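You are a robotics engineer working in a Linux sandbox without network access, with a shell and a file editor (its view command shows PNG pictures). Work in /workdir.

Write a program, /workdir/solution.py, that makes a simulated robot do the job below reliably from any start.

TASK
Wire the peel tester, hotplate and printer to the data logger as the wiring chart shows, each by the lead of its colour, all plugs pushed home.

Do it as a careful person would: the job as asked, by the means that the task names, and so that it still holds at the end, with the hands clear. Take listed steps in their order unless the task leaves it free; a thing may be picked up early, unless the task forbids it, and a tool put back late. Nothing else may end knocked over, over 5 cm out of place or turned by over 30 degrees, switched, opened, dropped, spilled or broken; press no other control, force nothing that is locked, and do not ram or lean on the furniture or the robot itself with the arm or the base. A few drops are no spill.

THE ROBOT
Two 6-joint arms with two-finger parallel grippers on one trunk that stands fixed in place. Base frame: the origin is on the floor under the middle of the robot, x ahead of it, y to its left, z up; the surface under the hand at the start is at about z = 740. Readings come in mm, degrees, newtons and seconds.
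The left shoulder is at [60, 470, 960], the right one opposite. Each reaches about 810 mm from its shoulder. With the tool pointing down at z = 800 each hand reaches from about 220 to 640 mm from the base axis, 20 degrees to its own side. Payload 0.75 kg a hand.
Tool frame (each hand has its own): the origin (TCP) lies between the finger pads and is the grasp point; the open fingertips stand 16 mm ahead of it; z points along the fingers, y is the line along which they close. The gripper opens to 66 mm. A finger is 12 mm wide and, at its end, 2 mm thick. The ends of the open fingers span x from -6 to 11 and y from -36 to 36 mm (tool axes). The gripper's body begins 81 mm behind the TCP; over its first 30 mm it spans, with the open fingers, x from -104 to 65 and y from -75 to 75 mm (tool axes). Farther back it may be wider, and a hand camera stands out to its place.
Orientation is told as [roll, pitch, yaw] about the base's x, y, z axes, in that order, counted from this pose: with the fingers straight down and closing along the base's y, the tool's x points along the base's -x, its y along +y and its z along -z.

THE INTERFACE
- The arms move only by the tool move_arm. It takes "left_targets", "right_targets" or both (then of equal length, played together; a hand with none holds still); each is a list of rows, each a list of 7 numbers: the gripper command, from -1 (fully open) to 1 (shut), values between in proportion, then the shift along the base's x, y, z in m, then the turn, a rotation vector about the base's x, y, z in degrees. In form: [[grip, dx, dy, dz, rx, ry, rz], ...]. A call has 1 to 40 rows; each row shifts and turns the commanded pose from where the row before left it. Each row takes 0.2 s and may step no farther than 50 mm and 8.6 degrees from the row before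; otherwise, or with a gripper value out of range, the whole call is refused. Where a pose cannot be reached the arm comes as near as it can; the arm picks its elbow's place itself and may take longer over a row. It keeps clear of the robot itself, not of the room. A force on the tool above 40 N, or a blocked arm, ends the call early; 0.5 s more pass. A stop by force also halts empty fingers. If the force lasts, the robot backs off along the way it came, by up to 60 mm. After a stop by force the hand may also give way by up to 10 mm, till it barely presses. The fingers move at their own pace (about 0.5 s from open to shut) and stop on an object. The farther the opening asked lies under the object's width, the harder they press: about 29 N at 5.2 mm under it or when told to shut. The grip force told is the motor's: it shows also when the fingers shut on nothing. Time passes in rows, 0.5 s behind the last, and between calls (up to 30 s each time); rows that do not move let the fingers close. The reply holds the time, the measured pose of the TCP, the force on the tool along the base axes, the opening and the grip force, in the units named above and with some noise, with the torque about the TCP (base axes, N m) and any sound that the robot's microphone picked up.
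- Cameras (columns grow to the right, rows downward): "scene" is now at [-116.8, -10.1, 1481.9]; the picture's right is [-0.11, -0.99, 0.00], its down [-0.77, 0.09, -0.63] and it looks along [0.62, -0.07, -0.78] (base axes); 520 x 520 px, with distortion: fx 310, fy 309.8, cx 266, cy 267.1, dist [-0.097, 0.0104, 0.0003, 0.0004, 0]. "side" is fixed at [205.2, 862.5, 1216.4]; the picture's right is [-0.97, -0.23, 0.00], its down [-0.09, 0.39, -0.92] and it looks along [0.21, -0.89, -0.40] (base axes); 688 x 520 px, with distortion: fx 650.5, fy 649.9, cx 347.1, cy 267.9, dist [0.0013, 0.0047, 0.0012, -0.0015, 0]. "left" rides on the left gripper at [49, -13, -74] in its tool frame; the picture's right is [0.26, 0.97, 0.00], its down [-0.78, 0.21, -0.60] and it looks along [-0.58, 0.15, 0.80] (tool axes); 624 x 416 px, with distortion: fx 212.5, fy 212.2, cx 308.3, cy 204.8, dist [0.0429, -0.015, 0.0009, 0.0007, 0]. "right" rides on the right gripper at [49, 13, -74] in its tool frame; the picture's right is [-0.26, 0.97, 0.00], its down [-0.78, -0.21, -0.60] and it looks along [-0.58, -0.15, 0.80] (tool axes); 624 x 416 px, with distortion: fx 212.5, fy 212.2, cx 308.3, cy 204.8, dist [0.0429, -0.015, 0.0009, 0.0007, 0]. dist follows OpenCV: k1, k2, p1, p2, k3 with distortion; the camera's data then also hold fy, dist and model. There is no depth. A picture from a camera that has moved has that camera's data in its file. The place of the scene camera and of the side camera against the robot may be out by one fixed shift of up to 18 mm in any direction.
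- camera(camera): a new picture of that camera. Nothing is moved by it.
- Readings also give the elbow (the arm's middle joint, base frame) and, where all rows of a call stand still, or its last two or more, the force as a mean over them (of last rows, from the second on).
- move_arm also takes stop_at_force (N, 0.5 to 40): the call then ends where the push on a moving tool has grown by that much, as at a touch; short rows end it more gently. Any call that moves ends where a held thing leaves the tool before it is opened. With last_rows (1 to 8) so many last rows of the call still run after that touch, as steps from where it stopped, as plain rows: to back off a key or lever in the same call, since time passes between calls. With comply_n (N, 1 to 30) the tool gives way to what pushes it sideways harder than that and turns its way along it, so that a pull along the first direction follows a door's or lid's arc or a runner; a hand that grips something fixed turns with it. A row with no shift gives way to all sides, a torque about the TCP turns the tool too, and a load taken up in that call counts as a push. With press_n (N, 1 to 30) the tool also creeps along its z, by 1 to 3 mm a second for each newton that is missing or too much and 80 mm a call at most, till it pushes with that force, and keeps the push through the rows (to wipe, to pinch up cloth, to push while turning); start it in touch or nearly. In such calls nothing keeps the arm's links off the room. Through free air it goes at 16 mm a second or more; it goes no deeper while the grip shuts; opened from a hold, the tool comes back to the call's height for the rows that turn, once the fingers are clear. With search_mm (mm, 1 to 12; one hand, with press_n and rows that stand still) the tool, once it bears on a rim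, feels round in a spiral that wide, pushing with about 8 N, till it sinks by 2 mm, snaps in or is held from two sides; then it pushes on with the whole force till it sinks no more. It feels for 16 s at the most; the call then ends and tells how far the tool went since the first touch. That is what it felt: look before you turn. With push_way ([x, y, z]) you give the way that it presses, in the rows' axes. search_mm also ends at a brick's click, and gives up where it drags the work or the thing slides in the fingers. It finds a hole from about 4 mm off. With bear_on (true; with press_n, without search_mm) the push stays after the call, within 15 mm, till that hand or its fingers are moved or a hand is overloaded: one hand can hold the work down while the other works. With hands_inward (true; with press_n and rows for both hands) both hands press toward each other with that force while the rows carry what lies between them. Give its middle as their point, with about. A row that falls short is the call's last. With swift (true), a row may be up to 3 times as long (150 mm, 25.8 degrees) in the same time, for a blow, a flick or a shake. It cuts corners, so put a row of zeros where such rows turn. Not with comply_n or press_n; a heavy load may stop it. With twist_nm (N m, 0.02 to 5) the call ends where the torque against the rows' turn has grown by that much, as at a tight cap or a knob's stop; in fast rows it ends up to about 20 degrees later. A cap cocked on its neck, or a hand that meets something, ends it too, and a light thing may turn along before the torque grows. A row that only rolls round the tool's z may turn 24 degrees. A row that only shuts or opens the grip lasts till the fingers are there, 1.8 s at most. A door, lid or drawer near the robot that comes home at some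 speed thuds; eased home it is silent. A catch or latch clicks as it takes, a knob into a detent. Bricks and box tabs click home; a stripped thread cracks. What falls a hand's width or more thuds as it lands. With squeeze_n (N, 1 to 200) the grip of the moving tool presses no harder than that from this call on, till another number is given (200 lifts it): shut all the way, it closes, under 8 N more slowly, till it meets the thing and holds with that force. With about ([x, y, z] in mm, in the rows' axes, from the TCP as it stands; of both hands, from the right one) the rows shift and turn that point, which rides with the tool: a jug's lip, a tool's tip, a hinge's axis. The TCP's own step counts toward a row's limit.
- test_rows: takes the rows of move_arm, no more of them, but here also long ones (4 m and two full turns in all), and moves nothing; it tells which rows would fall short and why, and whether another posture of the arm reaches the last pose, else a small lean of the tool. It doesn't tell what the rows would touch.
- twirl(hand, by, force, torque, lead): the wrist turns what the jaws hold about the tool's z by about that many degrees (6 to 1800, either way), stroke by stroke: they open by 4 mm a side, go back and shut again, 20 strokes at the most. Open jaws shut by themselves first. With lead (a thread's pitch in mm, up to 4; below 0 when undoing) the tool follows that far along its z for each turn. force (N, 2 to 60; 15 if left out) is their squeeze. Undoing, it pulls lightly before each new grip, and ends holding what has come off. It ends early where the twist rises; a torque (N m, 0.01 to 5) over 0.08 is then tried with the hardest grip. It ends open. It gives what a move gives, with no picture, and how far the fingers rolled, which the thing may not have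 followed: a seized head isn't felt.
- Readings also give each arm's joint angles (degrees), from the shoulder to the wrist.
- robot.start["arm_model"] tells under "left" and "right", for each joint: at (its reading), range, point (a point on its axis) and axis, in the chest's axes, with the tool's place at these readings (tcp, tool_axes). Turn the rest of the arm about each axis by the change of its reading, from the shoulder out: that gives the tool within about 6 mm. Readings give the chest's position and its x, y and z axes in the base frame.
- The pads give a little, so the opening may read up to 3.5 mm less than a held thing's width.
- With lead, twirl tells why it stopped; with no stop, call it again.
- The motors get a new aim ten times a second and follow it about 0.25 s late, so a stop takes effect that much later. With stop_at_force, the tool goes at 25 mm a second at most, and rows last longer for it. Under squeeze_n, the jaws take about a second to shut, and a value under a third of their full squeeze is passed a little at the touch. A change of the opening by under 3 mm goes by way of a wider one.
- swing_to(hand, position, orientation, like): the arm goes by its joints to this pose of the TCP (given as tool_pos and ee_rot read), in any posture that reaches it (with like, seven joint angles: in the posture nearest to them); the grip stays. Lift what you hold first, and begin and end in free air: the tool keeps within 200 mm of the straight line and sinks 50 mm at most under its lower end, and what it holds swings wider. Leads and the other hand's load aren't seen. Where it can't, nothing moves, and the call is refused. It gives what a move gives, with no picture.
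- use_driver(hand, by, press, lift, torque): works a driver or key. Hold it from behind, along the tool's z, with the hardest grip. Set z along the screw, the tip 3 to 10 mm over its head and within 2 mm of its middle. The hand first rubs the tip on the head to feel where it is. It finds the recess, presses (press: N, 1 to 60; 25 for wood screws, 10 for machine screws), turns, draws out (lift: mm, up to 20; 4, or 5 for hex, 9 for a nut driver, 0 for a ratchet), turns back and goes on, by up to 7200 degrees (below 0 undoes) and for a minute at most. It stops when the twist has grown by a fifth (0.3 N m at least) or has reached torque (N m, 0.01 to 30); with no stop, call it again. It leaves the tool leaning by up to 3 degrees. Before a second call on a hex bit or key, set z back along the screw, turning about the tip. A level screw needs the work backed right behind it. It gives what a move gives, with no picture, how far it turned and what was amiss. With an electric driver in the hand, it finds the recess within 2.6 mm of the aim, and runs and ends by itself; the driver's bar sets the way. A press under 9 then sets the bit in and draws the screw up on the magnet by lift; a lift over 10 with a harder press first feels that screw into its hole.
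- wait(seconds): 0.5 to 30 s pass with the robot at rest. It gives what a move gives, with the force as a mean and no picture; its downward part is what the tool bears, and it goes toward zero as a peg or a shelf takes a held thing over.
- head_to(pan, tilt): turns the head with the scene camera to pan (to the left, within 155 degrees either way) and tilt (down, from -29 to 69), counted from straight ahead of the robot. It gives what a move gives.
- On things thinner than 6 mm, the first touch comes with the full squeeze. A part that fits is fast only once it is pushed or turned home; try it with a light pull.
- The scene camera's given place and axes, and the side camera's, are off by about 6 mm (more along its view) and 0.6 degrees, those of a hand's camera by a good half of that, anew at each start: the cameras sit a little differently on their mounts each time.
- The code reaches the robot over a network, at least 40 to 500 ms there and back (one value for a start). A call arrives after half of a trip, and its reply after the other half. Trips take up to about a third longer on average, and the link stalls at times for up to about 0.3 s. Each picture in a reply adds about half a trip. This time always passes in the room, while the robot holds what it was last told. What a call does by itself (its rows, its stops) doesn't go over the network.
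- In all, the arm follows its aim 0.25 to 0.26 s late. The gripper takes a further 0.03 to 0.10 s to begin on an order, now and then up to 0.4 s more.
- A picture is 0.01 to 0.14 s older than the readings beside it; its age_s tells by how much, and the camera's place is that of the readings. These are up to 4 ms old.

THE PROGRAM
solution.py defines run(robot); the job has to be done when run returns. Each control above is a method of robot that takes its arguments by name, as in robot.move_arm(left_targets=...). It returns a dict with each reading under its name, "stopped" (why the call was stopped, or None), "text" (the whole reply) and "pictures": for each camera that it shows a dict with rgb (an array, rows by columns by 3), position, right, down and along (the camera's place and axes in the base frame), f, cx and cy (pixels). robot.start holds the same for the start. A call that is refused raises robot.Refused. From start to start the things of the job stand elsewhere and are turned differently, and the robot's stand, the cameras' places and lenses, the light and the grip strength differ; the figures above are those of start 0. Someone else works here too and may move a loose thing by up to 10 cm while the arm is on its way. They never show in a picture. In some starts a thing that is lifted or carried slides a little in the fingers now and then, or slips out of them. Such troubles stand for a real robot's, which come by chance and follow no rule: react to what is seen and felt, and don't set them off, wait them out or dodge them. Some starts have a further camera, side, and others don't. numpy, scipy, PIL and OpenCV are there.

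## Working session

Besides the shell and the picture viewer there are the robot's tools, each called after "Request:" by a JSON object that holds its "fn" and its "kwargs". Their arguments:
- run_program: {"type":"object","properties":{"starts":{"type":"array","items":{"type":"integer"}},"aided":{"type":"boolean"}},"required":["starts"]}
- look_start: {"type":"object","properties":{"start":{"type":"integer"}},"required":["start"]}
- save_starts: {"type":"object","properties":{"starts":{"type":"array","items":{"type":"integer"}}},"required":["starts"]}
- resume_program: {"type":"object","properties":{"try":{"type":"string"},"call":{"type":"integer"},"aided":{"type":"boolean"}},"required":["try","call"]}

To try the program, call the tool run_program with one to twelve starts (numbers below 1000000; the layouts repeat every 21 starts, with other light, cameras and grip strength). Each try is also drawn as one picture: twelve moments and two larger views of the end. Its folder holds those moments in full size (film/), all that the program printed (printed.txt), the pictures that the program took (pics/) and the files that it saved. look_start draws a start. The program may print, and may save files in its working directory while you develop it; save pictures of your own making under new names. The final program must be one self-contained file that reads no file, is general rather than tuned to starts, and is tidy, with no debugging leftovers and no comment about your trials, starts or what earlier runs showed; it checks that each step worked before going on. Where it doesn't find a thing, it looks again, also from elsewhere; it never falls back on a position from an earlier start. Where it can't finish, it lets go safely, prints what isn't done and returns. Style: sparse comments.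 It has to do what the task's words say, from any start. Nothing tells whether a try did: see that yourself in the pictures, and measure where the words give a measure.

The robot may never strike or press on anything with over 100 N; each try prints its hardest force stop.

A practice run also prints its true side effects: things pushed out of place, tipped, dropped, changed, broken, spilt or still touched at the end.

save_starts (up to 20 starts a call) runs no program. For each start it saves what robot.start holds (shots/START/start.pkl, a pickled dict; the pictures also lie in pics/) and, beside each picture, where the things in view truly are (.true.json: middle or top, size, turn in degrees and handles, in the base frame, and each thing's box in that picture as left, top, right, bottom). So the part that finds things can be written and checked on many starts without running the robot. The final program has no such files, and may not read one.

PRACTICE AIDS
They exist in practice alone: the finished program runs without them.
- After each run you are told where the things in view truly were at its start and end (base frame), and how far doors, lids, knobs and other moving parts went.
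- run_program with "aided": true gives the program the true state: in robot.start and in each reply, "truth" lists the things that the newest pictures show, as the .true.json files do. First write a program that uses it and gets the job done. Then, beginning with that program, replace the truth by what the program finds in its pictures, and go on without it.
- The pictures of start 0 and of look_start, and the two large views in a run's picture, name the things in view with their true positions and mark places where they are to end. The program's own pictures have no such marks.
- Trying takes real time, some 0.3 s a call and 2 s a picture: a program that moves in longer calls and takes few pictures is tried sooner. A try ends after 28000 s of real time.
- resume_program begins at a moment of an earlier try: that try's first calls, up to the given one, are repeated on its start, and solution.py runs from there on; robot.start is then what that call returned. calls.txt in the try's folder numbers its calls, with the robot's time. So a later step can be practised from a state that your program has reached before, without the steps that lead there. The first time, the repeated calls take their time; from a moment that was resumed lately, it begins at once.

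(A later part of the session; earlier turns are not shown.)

```bash
cd /workdir && cat src/p6_job.py
```

```text
# ---------------------------------------------------------------- wiring

TILT = 15.
TILTS = (TILT, 22, 29, 36, 43)
# Places, outward and up from a socket's middle, where a plug's tip is set down in turn to sweep inward for the hole.
PECKS = ((0.9, 0.4), (1.2, 1.6), (1.2, -0.8), (2.8, 0.7), (1.5, 2.8), (-1.3, 0.6), (1.5, -2), (3.5, 2), (3.5, -1))
GAPS = (1.5, 1.8, 2.2, 2.2)  # how far a plug may seem to stand out at each round of checking
# Bends of the lead and rolls with which a flat plug that stands on edge is laid down in turn.
TOPPLES = ((-120, 0), (30, 38), (-30, -38), (0, 38), (0, -38), (120, 0))
PATIENCE = 8  # attempts at a lead's second plug before the lead is laid out anew
CARRY_HEIGHT = 75.
FINGERTIP = np.array([3.5, 0, 15.5])

# How to take a plug: by which arm, with which pose of the tool in the plug's frame, and to which socket if any.
Way = collections.namedtuple('Way', 'cost arm tool label')


def grasp(tilt=TILT, lean=0., back=False):
    """The tool's pose in the frame of the plug that it is to grasp."""
    turned = Pose(UP * 0.16 * abs(lean), turn([-lean, 0, 0]) @ turn([0, 0, 180 * back]))
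    return turned @ tool_pose([-3.4, 0, 4.5 * np.sin(np.radians(tilt)) - 5.4], 0, tilt) @ Pose(-FINGERTIP)


def seat(socket, kind, gap=0., roll=0.):
    """A plug's frame on the socket's axis, that far from home."""
    return socket @ Pose([-SHAPES[kind][0][0] - gap, 0, 0], turn([roll, 0, 0]))


def width(kind):
    return 2 * SHAPES[kind][0][1] * (1.35 if kind in EDGED.values() else 1)


def above_table(pose, opening, gap):
    """The pose, raised if need be to keep the hand that far over the table."""
    return pose.shifted(UP * max(0, TABLE + gap - (pose @ hand_points(round(opening)))[:, 2].min()))


class Lead:
    def __init__(self, colour, logger_socket, device_socket):
        self.colour, self.labels = colour, [logger_socket, device_socket]
        self.kind = SOCKETS[logger_socket][2]
        self.mishaps, self.laid, self.seen = [], [], []
        self.hauls = self.topples = self.setbacks = 0

    def failures(self, frame):
        """How often a grasp has failed at this place."""
        return sum(norm(frame.p - p) < 12 for p in self.mishaps)

    def laid_near(self, frame):
        return any(norm(frame.p - spot.p) < 35 for spot in self.laid)


class Job(Rig):
    def __init__(self, robot):
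        super().__init__(robot)
        self.plugged, self.doubtful, self.fittings = set(), [], {}

    def empty(self, lead):
        return [label for label in lead.labels if label not in self.plugged]

    def mark(self, label, plugged):
        self.fittings.clear()
        self.plugged.discard(label)
        self.obstacles.pop(label, None)
        if plugged:
            self.plugged.add(label)
            self.obstacles[label] = (self.socket(label), [(-40, 0, -8, 8, -8, 8)])

    def nearer(self, point):
        return sorted(self.arms.values(), key=lambda arm: norm(arm.chain.points[0] - point))

    # ---- looking

    def coloured(self, view, colour, but=None):
        """A copy of the view with this colour's signal, and with the plugs in the sockets left out."""
        view = copy.copy(view)
        rgb = balanced(view, self.row)
        view.signal, view.linear = tint(rgb, colour)
        view.shine = rgb.min(2) if colour == 'black' else np.ones_like(view.signal)
        view.doubt = 1.33 if colour == 'black' else 1.  # shadows blur a black outline
        view.free = view.free.copy()
        for label in self.plugged - {but}:
            kind = SOCKETS[label][2]
            view.hide(seat(self.socket(label), kind) @ np.concatenate(plug_parts(kind)), 1)
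        return view

    def lead_signals(self, view):
        """For each colour, how surely each pixel shows it."""
        rgb = balanced(view, self.row)
        return np.dstack([np.clip(3 * tint(rgb, c)[0] - (2 if c == 'black' else 0.9), 0, 1) for c in COLOURS])

    def hints(self, lead, count):
        return spot_plugs(self.coloured(self.scene, lead.colour), self.row, count)

    def places(self, lead):
        """Places all over the table, first those where the head sees most of the lead."""
        view, grid = self.coloured(self.scene, lead.colour), table_grid(self.row, 2, 6)
        thin = cv2.morphologyEx(view.at(view.project(grid), view.signal), cv2.MORPH_TOPHAT, np.ones((11, 11), np.uint8))
        thin[-20:] = 0
        amount = cv2.GaussianBlur(thin * (thin > 0.3), (0, 0), 20)
        cells = sorted(itertools.product((30, 80, 130), range(65, 556, 70)), key=lambda cell: -amount[cell])
        return [Pose(grid[cell], self.row.R) for cell in cells]

    def peek(self, frame, across, tilts=(32, 20, 45, 5)):
        """A near view of this place, from beside the heading across if it can be."""
        yaws = sorted(range(-150, 151, 25),
                      key=lambda yaw: abs(yaw) / 300 + (abs(yaw) > 75) + abs(np.cos(np.radians(yaw - across))))
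        poses = ((arm, self.aim(arm, frame.p, distance, yaw, tilt))
                 for distance, arm, yaw, tilt in itertools.product((145, 180, 215), self.nearer(frame.p), yaws, tilts))
        for arm, pose in itertools.islice((way for way in poses if way[0].reach(way[1], 66, 10) is not None), 3):
            view = self.visit(arm, pose, low=65)
            if view:
                return view

    def search(self, lead, looks, sights):
        """Looks at these places, and again at what shows beside them, until a plug of the lead shows well.
        Adds the views and plugs to sights, and tells whether one is fair."""
        best, done = 0, []
        while looks and len(done) < 32 and best < (0.8 if len(done) < 3 else 0.66):
            (frame, across), *looks = looks
            done.append(frame.p)
            view = self.peek(frame, across)
            plugs = loose_plugs(self.coloured(view, lead.colour), self.row, lead.kind) if view else []
            note('plugs', frame.p.round(), [(p.frame.p.round(1), turn_of(p.frame.R).round(), round(p.share, 2)) for p in plugs])  #dbg
            for plug in plugs:
                plug.share -= 0.12 * lead.failures(plug.frame) * (plug.share < 0.85)
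                sights.append((view, plug))
                best = max(best, plug.share)
            if plugs and plugs[0].share > 0.25 and all(norm(plugs[0].frame.p - p) > 25 for p in done):
                looks.insert(0, (plugs[0].frame, heading(plugs[0].frame.R[:, 0])))
        return best > 0.6

    def find_plugs(self, lead):
        """A view with the lead's loose plugs. Looks where the head sees some, over the table's edge, then all over."""
        self.overview()
        hints = sorted((frame for _, frame in self.hints(lead, 8)), key=lead.laid_near, reverse=True)
        hints[1:1] = lead.laid + lead.seen
        hints = [hint for i, hint in enumerate(hints) if all(norm(hint.p - other.p) > 35 for other in hints[:i])][:4]
        looks, sights = [(hint, heading(hint.R[:, 0]) + angle) for angle in (0, 65) for hint in hints], []
        if not self.search(lead, looks, sights):
            if self.haul(lead):
                return self.find_plugs(lead)
            if not self.search(lead, [(place, 90) for place in self.places(lead)], sights):
                lead.setbacks += 3 if sights else PATIENCE
        if not sights:
            return None, []

        def merit(sight):
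            again = sum(norm(plug.frame.p - sight[1].frame.p) < 8 for _, plug in sights if plug.share > 0.15)
            return sight[1].share + 0.05 * min(again, 4)

        view, top = max(sights, key=merit)
        least = min(0.55 if len(self.empty(lead)) > 1 else 0.7, top.share - 0.05)
        return view, [plug for seen, plug in sights if seen is view and plug.share > least][:2]

    # ---- choosing a grasp

    def fitting(self, arm, label, tool, spare=0.):
        """Cost and roll at which the arm, holding a plug by this grasp, best gets it into the socket."""
        kind, options = SOCKETS[label][2], []
        for roll in (0,) if kind == 'net' else range(0, -36 * arm.side, -7 * arm.side):
            home = seat(self.socket(label), kind, -1, roll)
            # The wrist gives under the push, which brings the hand nearer to the instrument.
            bent = home @ Pose(R=turn([0, 6, 0])) @ tool
            q = arm.reach(home @ tool, 24, 1 + spare)
            if q is not None and q[2] > 45 + spare and clearance(bent @ hand_points(14), self.obstacles) > 1 + spare:
                options.append((abs(roll) / 15 + max(0, 72 - q[2]) / 4, roll))
        return min(options, default=(np.inf, None))

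    def usual_fitting(self, arm, label, tilt):
        if (arm.hand, label, tilt) not in self.fittings:
            cost, roll = self.fitting(arm, label, grasp(tilt), 3)
            self.fittings[arm.hand, label, tilt] = (cost + abs(tilt - TILT) / 7, roll)
        return self.fittings[arm.hand, label, tilt]

    @staticmethod
    def can_grasp(arm, pose, margin=2.5):
        return all(arm.reach(*way) is not None for way in (
            (above_table(pose, 16, 0), 16, min(margin, 1.5)), (above_table(pose, 26, 1), 26, margin),
            (pose.shifted(35 * UP), 30, margin + 1.5)))

    def direct_way(self, frame, label, leans=(0, 6, 12, 18, 24)):
        """The cheapest way by which a plug lying there goes straight into the socket."""
        ways = [(self.usual_fitting(arm, label, tilt)[0] + lean / 6, arm, tilt, sign * lean)
                for arm in self.arms.values() for tilt in TILTS
                for lean in leans for sign in ((1, -1) if lean else (1,))]
        for cost, arm, tilt, lean in sorted(ways, key=lambda way: way[0]):
            if cost < 12 and self.can_grasp(arm, frame @ grasp(tilt, lean)):
                return Way(cost, arm, grasp(tilt, lean), label)

    def any_way(self, frame, tilts=(TILT, 3, 27)):
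        for lean, back, tilt in itertools.product((0, 8, -8, 16, -16, 25, -25, 33, -33), (0, 1), tilts):
            for arm in self.nearer(frame.p):
                if self.can_grasp(arm, frame @ grasp(tilt, lean, back)):
                    return Way(12 + abs(lean) / 4, arm, grasp(tilt, lean, back), None)

    def best_way(self, plug, labels):
        frame, label = self.settled(plug).frame, min(labels, key=self.plugged.__contains__)
        return self.direct_way(frame, label) or self.any_way(frame)

    def sockets_for(self, plug, plugs, lead):
        """The lead's sockets, first this plug's, and whether it has to pass over the other plug to get there.
        Two plugs side by side keep their sides and do not pass over each other, or the lead twists and coils."""
        for other in plugs:
            beside = plug.frame.inv() @ other.frame
            if other is not plug and beside.R[0, 0] > 0.4 and norm(beside.p) < 120 and len(self.empty(lead)) > 1:
                labels = sorted(lead.labels, key=lambda label: self.socket(label).p[1] * beside.p[1])
                return labels, (plug.frame.inv() @ self.socket(labels[0]) @ [400, 0, 0])[1] * beside.p[1] > 0
        return lead.labels, False

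    def choose(self, view, plugs, lead):
        """The plugs, the one to go for first, each with its sockets and the way to take it if there is one."""
        clutter, choices = self.lead_signals(view).max(2), []
        for plug in plugs:
            labels, passes = self.sockets_for(plug, plugs, lead)
            way = self.best_way(plug, labels)
            cost = (way.cost if way else 35) + 6 * lead.failures(plug.frame) - 8 * lead.laid_near(plug.frame)
            cost += 4 * sum(self.finger_room(view, clutter, plug, side)[0] for side in (1, -1))
            cost += 20 * (passes and not lead.laid_near(plug.frame)) + 40 * max(0, 0.7 - plug.share)
            choices.append((cost, plug, labels, way))
        return [choice[1:] for choice in sorted(choices, key=lambda choice: choice[0])]

    @staticmethod
    def settled(plug):
        """Takes the plug to lie flat on the table, as far as the views agree with that."""
        flat = lying(plug.frame, plug.kind)
        off, spread = np.abs(plug.frame.nudge_to(flat)), np.sqrt(np.diag(plug.cover))
        fits = off < np.maximum(2 * spread, [0, 0, 2, 10, 3, 0])
        return plug.drawn_to(flat, np.where(fits, [1e3, 1e3, 0.8 if fits[3:5].all() else 1e3, 1, 0.7, 1e3], 1e3))

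    @staticmethod
    def finger_room(view, clutter, plug, side):
        """How cluttered the best place for a finger on that side is, and its gap from the plug."""
        view = copy.copy(view)
        view.free = view.free.copy()
        view.hide(plug.frame @ np.concatenate(plug_parts(plug.kind)[:2]), 2)
        costs = []
        for gap in (7, 5, 3.5, 2, 0.5):
            place = lattice(range(-9, 4, 3), side * (width(plug.kind) / 2 + gap + np.array([0, 1.5, 3])), (0,))
            uv = view.project(plug.frame @ place)
            seen = view.at(uv, view.free) > 0.99
            costs.append((np.mean(np.where(seen, view.at(uv, clutter), 0.3)) + 0.015 * abs(gap - 7), gap))
        return min(costs)

    def crossing(self, views, frames, plug, colour):
        """For each frame, how much lead, in cubic mm, may run through the air where the fingers would come down."""
        column = lattice(range(-12, 5, 2), range(-14, 15, 2), range(8, 40, 2))
        points = np.array([lying(frame, 'jack') @ column for frame in frames])
        shown = np.ones(points.shape[:2] + (len(COLOURS),))
        for view in views:
            own = copy.copy(view)
            own.free = np.ones_like(view.free)
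            for part in plug_parts(plug.kind):
                own.hide(plug.frame @ part, 3)
            for frame in frames[1:]:
                own.hide(frame @ lattice((-12, 8), (-4, 4), (-6, 0)), 3)
            signals, uv = self.lead_signals(view) * view.free[..., None], view.project(points)
            signals[..., list(COLOURS).index(colour)] *= own.free
            shown = np.minimum(shown, np.stack([view.at(uv, signal) for signal in cv2.split(signals)], -1))
        return 8 * np.sum(shown.max(2) > 0.5, 1)

    # ---- handling

    def hover(self, arm, pose, colour):
        """Brings the half open hand over pose and looks."""
        self.take(arm)
        arm.asked_opening = 30.
        self.travel(arm, pose.shifted(35 * UP), low=CARRY_HEIGHT, rest=2)
        return self.coloured(arm.look(), colour)

    def come_down(self, arm, goal, narrow):
        """Lowers the fingers around what lies at goal. They narrow before the last millimetres if they lean."""
        clear = above_table(goal, arm.asked_opening, 0.5)
        arm.go(clear.shifted(11 * UP), step=12)
        for enough in (2, 3.5, 6):
            miss = arm.line_up(clear, -UP, 11)
            if norm(miss) < enough or arm.blocked:
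                break
        note('down', miss, arm.asked_opening, (clear.p - goal.p)[2], arm.force)  #dbg
        if norm(miss) > 6:
            raise Trouble('something is in the way of the fingers')
        if norm(clear.p - goal.p) > 0.7:
            arm.open(narrow)
            arm.go(above_table(goal, narrow, 0.), margin=-5)
< truncated lines 286-473 >
... ridge = cv2.morphologyEx(signal, cv2.MORPH_TOPHAT, np.ones((1, 25), np.uint8))
        score = cv2.dilate(ridge, np.ones((1, 15), np.uint8)).min(0) + ridge[3] / 10
        note('  overhang', score.max(), band.reshape(6, -1, 3)[3, score.argmax()])  #dbg
        if score.max() > 0.25:
            return lying(Pose(band.reshape(6, -1, 3)[3, score.argmax()], self.row.R), lead.kind)

    def haul(self, lead):
        """Draws the lead back where it runs over the table's edge. Tells whether it did."""
        place = lead.hauls < 5 and self.overhang(lead)
        view = place and self.peek(place, 0)
        start = view and best_strand(self.coloured(view, lead.colour), [
            place.nudged([0, y, 0, 0, 0, yaw]) for y in range(-20, 21, 2) for yaw in range(110, 251, 10)])
        if not start:
            return False
        lead.hauls += 1
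        arm, frame, _ = self.pinch(Plug(lead.kind, start @ Pose([20, 0, 0]), np.ones(6)), lead, view)
        pose = arm.pose
        for aside in np.array([170, -170, 110, -110, 0]) * arm.side:
            shift = self.row.R @ [max(40, -170 - (self.row.inv() @ frame.p)[0]), aside, 0]
            end = level(frame.p + shift, heading(-shift)) @ frame.inv() @ pose
            way = [pose.shifted(shift / 8 + 50 * UP), end.shifted(70 * UP), end.shifted(8 * UP)]
            if arm.plan(way, 15, 2):
                break
        note('haul', frame.p, shift)  #dbg
        arm.go(*way, step=15, margin=-5)
        self.release(arm)
        return True

    # ---- plugging in

    def sight_socket(self, arm, label, colour):
        """Looks past the held plug. Notes a slip in the fingers, and gives the socket's frame as seen from here."""
        view = arm.look()
        self.check_hold(arm)
        before = arm.held
        after = before.loosened([2.5, 0.2, 2, 0.3, 3, 0.2]).fitted(self.in_hand(arm, view, colour), (14, 9, 5, 3, 2))
        ends = np.array(SHAPES[before.kind][0]) * [[1, 0, 1], [-1, 0, -1]]
        moved = np.diff([view.project(view.tool @ plug.frame @ ends)[:, 1] for plug in (before, after)], axis=0)[0]
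        note('  slip?', moved, before.frame.nudge_to(after.frame)[::2], after.share)  #dbg
        if after.share > np.clip(before.share, 0.25, 0.45) and np.abs(moved).max() > 3:
            arm.held = after
        for part in plug_parts(arm.held.kind):
            view.hide(view.tool @ arm.held.frame @ part, 2)
        self.sight(view, (4, 2), (3, 3, 3, 1, 1, 1))
        name = SOCKETS[label][0]
        lever = self.frames[name].inv() @ self.socket(label)
        frame = track_panel(view, self.panels[name], self.frames[name], (4, 2), (1, 1, 1, 0.1, 0.1, 0.1))[0]
        note('  socket', self.socket(label).nudge_to(frame @ lever)[:3])  #dbg
        return frame @ lever

    def insert(self, arm, label, lead):
        kind, length = lead.kind, 2 * SHAPES[lead.kind][1][0]
        socket, way = self.socket(label), self.socket(label).R[:, 0]
        rolls = (self.fitting(arm, label, arm.held.frame.inv(), spare)[1] for spare in (1.5, 0))
        roll = next((roll for roll in rolls if roll is not None), None)
        if roll is None:
            raise Trouble('%s is out of reach' % label)

        def before(gap, up=0.):
            return seat(socket, kind, length + gap, roll).shifted(up * UP) @ arm.held.frame.inv()

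        def tip():
            return socket.inv() @ arm.pose @ arm.held.frame @ [SHAPES[kind][0][0] + length, 0, 0]

        self.travel(arm, before(22, 28), step=25, low=CARRY_HEIGHT, rest=2)
        for count, (outward, up) in enumerate(PECKS):
            if count % 3 == 0:
                if count:
                    arm.go(before(15), before(22, 28), step=12, margin=-5, rest=2)
                socket = self.sight_socket(arm, label, lead.colour)
                checkpoint(self, 'insert ' + label)  #dbg
                arm.go(before(15, 14), before(15), step=10, margin=-2)
            arm.line_up(before(9.5), way)
            for depth in (-7, -5, -3):
                arm.creep(socket.R @ (([depth, outward * arm.side, up] - tip()) * [1, 0.8, 0.8]))
            start = tip()  #dbg
            snapped = arm.shove(way, 31, 2.6 - tip()[0], -0.6 * arm.side * socket.R[:, 1])
            if not snapped and tip()[0] > 5:
                # Once the arm has relaxed, a plug that jammed halfway is no longer pressed sideways.
                note('  again', tip())  #dbg
                arm.brace(way)
                snapped = arm.shove(way, 31)
            note('  push', arm.hand, label, count, snapped, start, tip(), roll, arm.q[2], arm.opening)  #dbg
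            self.check_hold(arm)
            if snapped:
                self.mark(label, True)
                lead.setbacks = 0
                return self.release(arm)
            depth = tip()[0]
            arm.go(arm.pose.shifted(-(max(depth, 0) + 10) * way), step=6, margin=-20, rest=0)
            if depth > 5 and count > 0:
                break
        raise Trouble('the %s plug did not go into %s' % (lead.colour, label))

    def recover(self, lead):
        """Frees the hands after a step that failed."""
        for arm in self.arms.values():
            try:
                if arm.held and self.empty(lead):
                    self.check_hold(arm)
                    arm.go(arm.pose.shifted(-15 * self.row.R[:, 0]), step=8, margin=-20, rest=0)
                    self.put_down(arm, arm.held.frame, lead)
            except Trouble:
                pass
            try:
                if arm.asked_opening < 30 or arm.stopped:
                    self.release(arm)
            except Trouble:
                pass

    def deliver(self, plug, way, lead):
        """Plugs the grasped plug in, or lays it where it can be taken better."""
        arm, opening = way.arm, way.arm.opening
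        arm.go(arm.pose.shifted(40 * UP), step=15, margin=-5, rest=0)
        self.check_hold(arm)
        if lead.kind == 'net' and min(opening, arm.opening) < 13.7:
            # A twist in its lead stands a flat plug on edge. It is tipped either way, with the lead in another curve.
            note('tip', arm.opening)  #dbg
            lead.mishaps.append(plug.frame.p)
            lead.topples += 1
            curl, roll = TOPPLES[lead.topples % len(TOPPLES)]
            self.put_down(arm, arm.held.frame, lead, curl=curl, roll=roll)
        elif way.label and (arm.held.frame.inv() @ FINGERTIP)[2] < 1.2:
            self.insert(arm, way.label, lead)
        else:
            self.put_down(arm, arm.held.frame, lead)

    def start_over(self, lead):
        """Unplugs the lead and lays it out by that end, which draws out and untwists the loose end."""
        label = max(lead.labels, key=self.plugged.__contains__)
        loose = (lead.laid + lead.seen + [self.socket(label)])[0].p
        lead.labels = sorted(lead.labels, key=lambda end: -norm(self.socket(end).p - loose))
        lead.setbacks, lead.mishaps = 0, []
        arm, socket = self.feel_for(label), self.socket(label)
        note('start over', label, arm.opening)  #dbg
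        if label not in self.plugged:
            return self.release(arm)
        frame = arm.pose.inv() @ seat(socket, lead.kind)
        arm.go(arm.pose.shifted(-28 * socket.R[:, 0]), step=3, margin=-20)
        arm.held = Plug(lead.kind, frame, np.ones(6))
        self.check_hold(arm)
        self.mark(label, False)
        self.put_down(arm, frame, lead, curl=0, root=loose)

    def wire(self, lead, attempts=12):
        for _ in range(attempts):
            if not self.empty(lead):
                return
            checkpoint(self, '%s %s' % (lead.colour, self.empty(lead)))  #dbg
            plug = None
            try:
                if lead.setbacks >= PATIENCE and len(self.empty(lead)) == 1:
                    self.start_over(lead)
                lead.setbacks += 1
                view, plugs = self.find_plugs(lead)
                if not plugs:
                    return
                choices = self.choose(view, plugs, lead)
                lead.laid, lead.seen = [], [choice[0].frame for choice in choices]
                for plug, lead.labels, way in choices:
                    note('way', way and way.arm.hand, way and way.label, plug.frame.p, way and turn_of(way.tool.R @ TOOL_DOWN).round())  #dbg
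                    way = way and lead.failures(plug.frame) in (0, 1, 3, 5, 8) and self.pick(plug, way, lead, view)
                    if way:
                        lead.seen.remove(plug.frame)
                        self.deliver(plug, way, lead)
                        break
                else:
                    plug, lead.labels, _ = choices[0]
                    self.drag(plug, lead, view)
            except Trouble:
                note('TROUBLE', str(sys.exc_info()[1])[:110])  #dbg
                if plug:
                    lead.mishaps.append(plug.frame.p)
                self.recover(lead)

    def order(self, leads):
        """The order in which wired leads least cover loose plugs, and the middle where plugs change hands."""
        self.overview()
        to_row = self.row.inv()
        plugs = {lead: [to_row @ frame.p for _, frame in self.hints(lead, 2)] for lead in leads}
        spans = {lead: sorted((to_row @ self.socket(label).p)[1] for label in lead.labels) for lead in leads}

        def hindrance(first, later):
            low, high = spans[first]
            middle = max(0, min(high, 100) - max(low, -100)) / 200
            cost = 0
            for x, y, _ in plugs[later]:
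                covered = np.clip((np.interp(x, (-320, -100, -50), (-15, 40, 70)) - max(low - y, y - high)) / 30, 0, 1)
                far_sockets = sum(y * end < 0 and abs(end) > 80 for end in spans[later])
                cost += covered * np.interp(x, (-130, -60), (1, 2.5)) + middle * far_sockets / 2 + x / 2000
            return cost

        costs = {pair: hindrance(*pair) for pair in itertools.permutations(leads, 2)}
        return min(itertools.permutations(leads),
                   key=lambda order: sum(costs[pair] for pair in itertools.combinations(order, 2)))

    # ---- checking

    def gap(self, label, colour):
        """How far from home the socket's plug shows; infinite if the socket is bare."""
        name, u, kind = SOCKETS[label]
        for across in (90, 45, 135):
            view = self.peek(seat(self.socket(label), kind), across, (15, 30))
            if view is None:
                continue
            self.sight(view, (4, 2), (3, 3, 3, 1, 1, 1))
            home, shown = seat(self.socket(label), kind), self.coloured(view, colour, label)
            plug = Plug(kind, home, [4, 0.7, 0.7, 15, 1, 1]).fitted(shown, (9, 5, 3, 2))
            bare = len(match_patches(view, self.panels[name], self.frames[name], 3, [(u, 0, 10, 10)])[0])
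            note('  gap', label, bare, filling(shown, plug), plug.share, home.nudge_to(plug.frame))  #dbg
            if filling(shown, plug) > 0.6 and plug.share > 0.3:
                # A black plug's shadow hides a small gap.
                return max(-home.nudge_to(plug.frame)[0] + (colour == 'black'), 3 * bare)
            if filling(shown, plug) < 0.4 and bare:
                return np.inf
        return 0.

    def feel_for(self, label):
        """Shuts the fingers where the socket's plug should be and notes whether it is there. Gives the arm."""
        kind = SOCKETS[label][2]
        self.mark(label, False)
        (_, roll), arm, tilt = min(((self.usual_fitting(arm, label, tilt), arm, tilt) for arm in self.arms.values()
                                    for tilt in TILTS), key=lambda way: way[0][0])
        there = True
        try:
            if roll is None:
                raise Trouble('%s is out of reach' % label)
            goal = seat(self.socket(label), kind, 2, roll) @ grasp(tilt).shifted(-UP)
            self.take(arm)
            arm.asked_opening = 24.
            self.travel(arm, goal.shifted(-40 * goal.R[:, 2]), low=CARRY_HEIGHT + 25)
            arm.go(goal.shifted(-11 * goal.R[:, 2]), step=12, margin=-2)
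            miss = arm.line_up(goal, goal.R[:, 2], 11)
            note('  reseat', label, arm.hand, tilt, roll, miss, arm.force)  #dbg
            if norm(miss) > 6:
                raise Trouble('something is in the way of the fingers')
            arm.open(0)
            there = arm.opening > width(kind) - 3.5
        finally:
            self.mark(label, there)
        return arm

    def press(self, label, lead):
        """Presses the socket's plug home."""
        try:
            arm, way = self.feel_for(label), self.socket(label).R[:, 0]
            start = arm.pose.p  #dbg
            if label in self.plugged:
                arm.brace(way)
                arm.shove(way, 25)
            note('  reseated', arm.opening, arm.pose.p - start)  #dbg
            self.release(arm)
        except Trouble:
            note('TROUBLE', label, str(sys.exc_info()[1])[:110])  #dbg
            self.recover(lead)

    def filled(self, leads):
        """The sockets that have a plug, from right to left, with their leads."""
        ends = [(label, lead) for lead in leads for label in lead.labels if label in self.plugged]
        return dict(sorted(ends, key=lambda end: self.socket(end[0]).p[1]))

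    def check_plugs(self, leads):
        """Looks at every socket and presses home the plugs that stand out, until none does."""
        for limit in GAPS:
            ends = self.filled(leads)
            gaps = {label: self.gap(label, lead.colour) for label, lead in ends.items()}
            self.doubtful = [label for label, gap in gaps.items() if gap > limit]
            if not self.doubtful:
                return
            for label in self.doubtful:
                if gaps[label] == np.inf:
                    self.mark(label, False)
                else:
                    self.press(label, ends[label])

    def wire_all(self, leads):
        for _ in range(5):
            waiting = list(filter(self.empty, leads))
            while waiting:
                first, *waiting = self.order(waiting)
                note('order', [lead.colour for lead in [first] + waiting])  #dbg
                self.wire(first)
            checkpoint(self, 'check')  #dbg
            if not any(map(self.empty, leads)):
                # Work on one lead tugs at the plugs of the others.
                for label, lead in self.filled(leads).items():
                    self.press(label, lead)
            self.check_plugs(leads)
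            note('missing', [label for label in SOCKETS if label not in self.plugged])  #dbg
            if not any(map(self.empty, leads)):
                break

    def withdraw(self):
        """Lets go and takes the hands clear."""
        for arm in self.arms.values():
            with contextlib.suppress(Trouble):
                if arm.held or arm.opening < 18:
                    self.release(arm)
            with contextlib.suppress(Trouble):
                self.park(arm)
```

```bash
cd /workdir && sed -n 284,476p src/p6_job.py
```

```text
            arm.open(narrow)
            arm.go(above_table(goal, narrow, 0.), margin=-5)

    def pick(self, plug, way, lead, first_view):
        """Grasps the plug after a look from above. Gives the way used, or None if the fingers cannot get at it."""
        for _ in range(2):
            view = self.hover(way.arm, self.settled(plug).frame @ way.tool, lead.colour)
            start = match_plug(view, [plug.frame], plug.kind, 12)
            seen = plug.loosened([1, 1, 1, 0.3, 0.3, 0.3]).fitted(view, start=start)
            note('above', seen.frame.p, turn_of(lying(seen.frame, seen.kind).R.T @ seen.frame.R), seen.share, filling(view, plug))  #dbg
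            if seen.share > 0.6:
                plug = seen
            elif filling(view, plug) < (0.6 if lead.colour == 'black' else 0.25):
                raise Trouble('no %s plug lies there now' % lead.colour)
            elif plug.share < 0.7:
                return None
            if self.can_grasp(way.arm, self.settled(plug).frame @ way.tool, 0.8):
                break
            way = self.best_way(plug, lead.labels)
            if way is None:
                return None
        else:
            self.hover(way.arm, self.settled(plug).frame @ way.tool, lead.colour)
        plug = self.settled(plug)
        crossing = self.crossing([first_view, view], [plug.frame], plug, lead.colour)[0]
        clutter = self.lead_signals(view).max(2)
        costs, (left, right) = zip(*(self.finger_room(view, clutter, plug, side) for side in (1, -1)))
        note('  room', crossing, np.array(costs), left, right)  #dbg
        if (crossing > 120 or max(costs) > 0.52) and lead.failures(plug.frame) < 2:
            return None
        way.arm.asked_opening = width(plug.kind) + left + right
        self.come_down(way.arm, plug.frame @ Pose([0, (left - right) / 2, 0]) @ way.tool,
                       width(plug.kind) + 3 + abs(left - right))
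        self.close(way.arm, plug, lead.colour, max(costs) < 0.2)
        return way

    def close(self, arm, plug, colour, alone):
        """Shuts the fingers on the plug, which they centre and square, and measures how it sits between them."""
        arm.open(0)
        kind, edged = plug.kind, alone and plug.kind in EDGED and arm.opening > width(plug.kind) + 1.5
        if edged:
            kind = EDGED[kind]
            plug = plug.drawn_to(lying(plug.frame, kind).shifted(2.5 * UP), [1e3, 1e3, 0.7, 1e3, 1e3, 1e3])
            note('  edged', arm.opening)  #dbg
        elif arm.opening > width(kind) + 1.5:
            note('  wide', arm.opening)  #dbg
            # A lead that lies beside the plug is caught too, unless the fingertips pass over it.
            arm.open(arm.opening + 5)
            arm.line_up(arm.pose.shifted(2.5 * UP), UP, 2.5)
            arm.open(0)
        held = plug.seen_from(arm.pose)
        ahead = held.frame.R[:, 0] * [1, 0, 1] / norm(held.frame.R[::2, 0])
        across = np.array([0, np.sign(held.frame.R[1, 1]), 0])
        centred = Pose(held.frame.p * [1, 0, 1], np.array([ahead, across, np.cross(ahead, across)]).T)
        cover = held.cover * np.outer(*[[1, 0, 1, 0, 1, 0]] * 2)
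        spread = [0.5, 1, 1.5, 10, 2, 0.7] if edged else [0.3, 1, 0.3, 1.5, 0.7, 0.7]
        arm.held = Plug(kind, centred, cover).loosened(spread)
        self.check_hold(arm)
        view = self.in_hand(arm, arm.look(), colour)
        seen = arm.held.fitted(view, (4, 2, 2))
        note('hold', arm.opening, seen.frame.p, arm.held.frame.nudge_to(seen.frame), seen.share, filling(view, seen))  #dbg
        if seen.share > 0.37:
            arm.held = seen
        elif filling(view, arm.held) < 0.3:
            arm.held = None
            raise Trouble('the fingers have no %s plug' % colour)

    @staticmethod
    def check_hold(arm):
        if not 8.5 < arm.opening < width(arm.held.kind) + 2.5:
            arm.held = None
            raise Trouble('the fingers are %.1f mm apart, not on a plug' % arm.opening)
        for kind, edged in EDGED.items():
            if arm.held.kind == edged and arm.opening < width(kind) + 0.5:
                arm.held.kind = kind

    def in_hand(self, arm, view, colour):
        """The view in the tool's axes, for a plug of that colour between the fingers."""
        view = self.coloured(view, colour)
        if colour != 'black':
            view.free[:] = 1
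        view.pose = arm.mount
        return view

    def release(self, arm):
        arm.held = None
        arm.open(arm.opening + 11)
        back = arm.pose.shifted(-25 * arm.pose.R[:, 2])
        arm.go(back, back.shifted(25 * UP), step=13, margin=-20, rest=0)

    def clear_spots(self, arm, frame, lead, curl=None, roll=0, root=None):
        """Places for the held plug with the tool's poses there: clear, near its socket and with the lead trailing.
        With curl, the lead is laid out from root, its end bent by that angle and the plug tipped over by roll."""
        plug, label = arm.pose @ frame, self.empty(lead)[0]
        wanted = plug.p if any(self.usual_fitting(arm, label, tilt)[0] < 7 for tilt in TILTS) else self.socket(label).p
        tied = [self.socket(label) @ [-60, 0, 0] for label in lead.labels if label in self.plugged]
        shaped = curl is not None
        length, weight = (280 if curl else 400, 6) if shaped else (200, 1)
        if root is None:
            root = tied[0] if tied and shaped else plug @ [-length, 0, 0]
        grid = table_grid(self.row, 2, 5)
        crowd = cv2.GaussianBlur(strands(self.scene, self.row, grid), (0, 0), 7)
        spots = []
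        for point, crowded in zip(grid[38:112:10, 60:-60:10].reshape(-1, 3), crowd[38:112:10, 60:-60:10].ravel()):
            in_reach = norm((point - arm.chain.points[0])[:2]) < 680 and point[0] > FRONT + 65
            if (in_reach and all(norm(point - p) < max(length + 20, 350) for p in tied)
                    and all(norm(point - p) > 30 for p in lead.mishaps)):
                cost = 12 * crowded + abs(point[1] - wanted[1]) / 120 + abs((self.row.inv() @ point)[0] + 180) / 250
                for yaw in range(-135, 136, 45):
                    bend = max(0, length - norm(point - root)) + abs(wrap(yaw - heading(point - root) - (curl or 0)))
                    swing = abs(yaw) + abs(yaw - heading(plug.R[:, 0]))
                    spots.append((cost + swing / 150 + weight * bend / 120, point, yaw))
        for _, point, yaw in sorted(spots, key=lambda spot: spot[0]):
            spot = lying(level(point, yaw), lead.kind)
            goal = above_table(spot @ Pose(R=turn([roll, 0, 0])) @ frame.inv(), arm.opening + 11, 1.5)
            goal = goal.shifted((4 if shaped else 1) * UP)
            if self.can_grasp(arm, goal) and abs(arm.reach(goal, 16, 1.5)[5] - arm.q[5]) < 200:
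                yield spot, goal

    def put_down(self, arm, frame, lead, **shape):
        """Lays the plug, which has that frame in the tool's axes, where it can best be taken to its socket from."""
        best, chosen = -1, None
        for spot, goal in itertools.islice(self.clear_spots(arm, frame, lead, **shape), 150):
            # The lead may draw the plug aside once it is let go.
            ways = (self.direct_way(spot.shifted([0, y, 0]), self.empty(lead)[0], (0,)) for y in (0, 20, -20))
            count = len(list(itertools.takewhile(bool, ways)))
            if count > best:
                best, chosen = count, (spot, goal)
            if count == 3:
                break
        if chosen is None:
            raise Trouble('there is no room to put the plug down')
        spot, goal = chosen
        note('put down', spot.p, heading(spot.R[:, 0]), shape)  #dbg
        self.travel(arm, goal.shifted(50 * UP), step=25, low=CARRY_HEIGHT)
        arm.go(goal, step=10, margin=-5)
        self.release(arm)
        lead.laid = [spot]

    def pinch(self, plug, lead, view):
        """Grips the lead at a clear place behind the plug. Gives the arm, that place's frame and its distance."""
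        frames = trace_lead(self.coloured(view, lead.colour), plug.frame @ Pose([-20, 0, 0]))
        second = self.peek(frames[:5][-1], heading(view.pose.R[:, 2]), (5, 20))
        costs = self.crossing([view, second] if second else [view], frames, plug, lead.colour) / 50
        if second:
            # Where the lead arches, the second view shows none at the place on the table.
            second, strip = self.coloured(second, lead.colour), lattice(range(-8, 1, 2), range(-3, 4, 2), (-3,))
            costs += [15 * (second.at(second.project(frame @ strip), second.signal).mean() < 0.2) for frame in frames]
        clutter, beside = self.lead_signals(view).max(2), lattice(range(-9, 4, 3), (-12, -9, -6, 6, 9, 12), (-3,))
        costs += [k + 30 * view.at(view.project(frame @ beside), clutter).mean() + 6 * lead.failures(frame)
                  for k, frame in enumerate(frames)]
        note('drag', np.round(costs))  #dbg
        for k in np.argsort(costs):
            frame, way = frames[k], self.any_way(frames[k], (3, TILT))
            if way:
                break
        else:
            raise Trouble('the %s lead is out of reach' % lead.colour)
        arm, tool, wary = way.arm, way.tool, sum(map(lead.failures, frames)) < 5
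        lead.mishaps.append(frame.p)
        view = self.hover(arm, frame @ tool, lead.colour)
        sides = np.arange(-14, 15.)
        signal = view.at(view.project(frame @ lattice(range(-8, 1, 2), sides, (-2,))), view.signal)
        ridge = np.convolve(signal.reshape(-1, len(sides)).mean(0), np.ones(5) / 5, 'same') - np.abs(sides) / 50
        arm.asked_opening = 20.
        self.come_down(arm, frame @ Pose([0, sides[ridge.argmax()], 0]) @ tool, 10)
        arm.open(0)
        note('  pinch', k, sides[ridge.argmax()], arm.opening)  #dbg
        if arm.opening < 1.5 or (wary and arm.opening > (4.2 if k else 7)):
            raise Trouble('the fingers did not get the %s lead alone' % lead.colour)
        return arm, frame, 20 + 8 * k

    def drag(self, plug, lead, view):
        """Draws out by its lead a plug that cannot be grasped where it lies, and lays it on a clear spot."""
        arm, frame, length = self.pinch(plug, lead, view)
        pose = arm.pose
        inward = -np.sign((self.row.inv() @ pose.p)[0] + 170) * self.row.R[:, 0]
        for shift in (-40 * frame.R[:, 0], 30 * inward, 0):
            out = [pose.shifted(shift + height * UP) for height in (5, 45)]
            if arm.plan(out, 10, 2):
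                break
        arm.go(*out, step=10, margin=-5, rest=0)
        self.put_down(arm, pose.inv() @ frame @ Pose([min(length, 45), 0, 0]), lead)

    def overhang(self, lead):
        """Where the head sees the lead run over the table's front edge, if it does."""
        view, front = self.coloured(self.scene, lead.colour), max(-305, FRONT + 6 - self.row.p[0])
        band = self.row @ lattice(front + np.arange(0, 21, 4), range(-560, 561, 2), (TABLE + 2 - self.row.p[2],))
        signal = view.at(view.project(band), view.signal).reshape(6, -1)
        ridge = cv2.morphologyEx(signal, cv2.MORPH_TOPHAT, np.ones((1, 25), np.uint8))
        score = cv2.dilate(ridge, np.ones((1, 15), np.uint8)).min(0) + ridge[3] / 10
        note('  overhang', score.max(), band.reshape(6, -1, 3)[3, score.argmax()])  #dbg
        if score.max() > 0.25:
```

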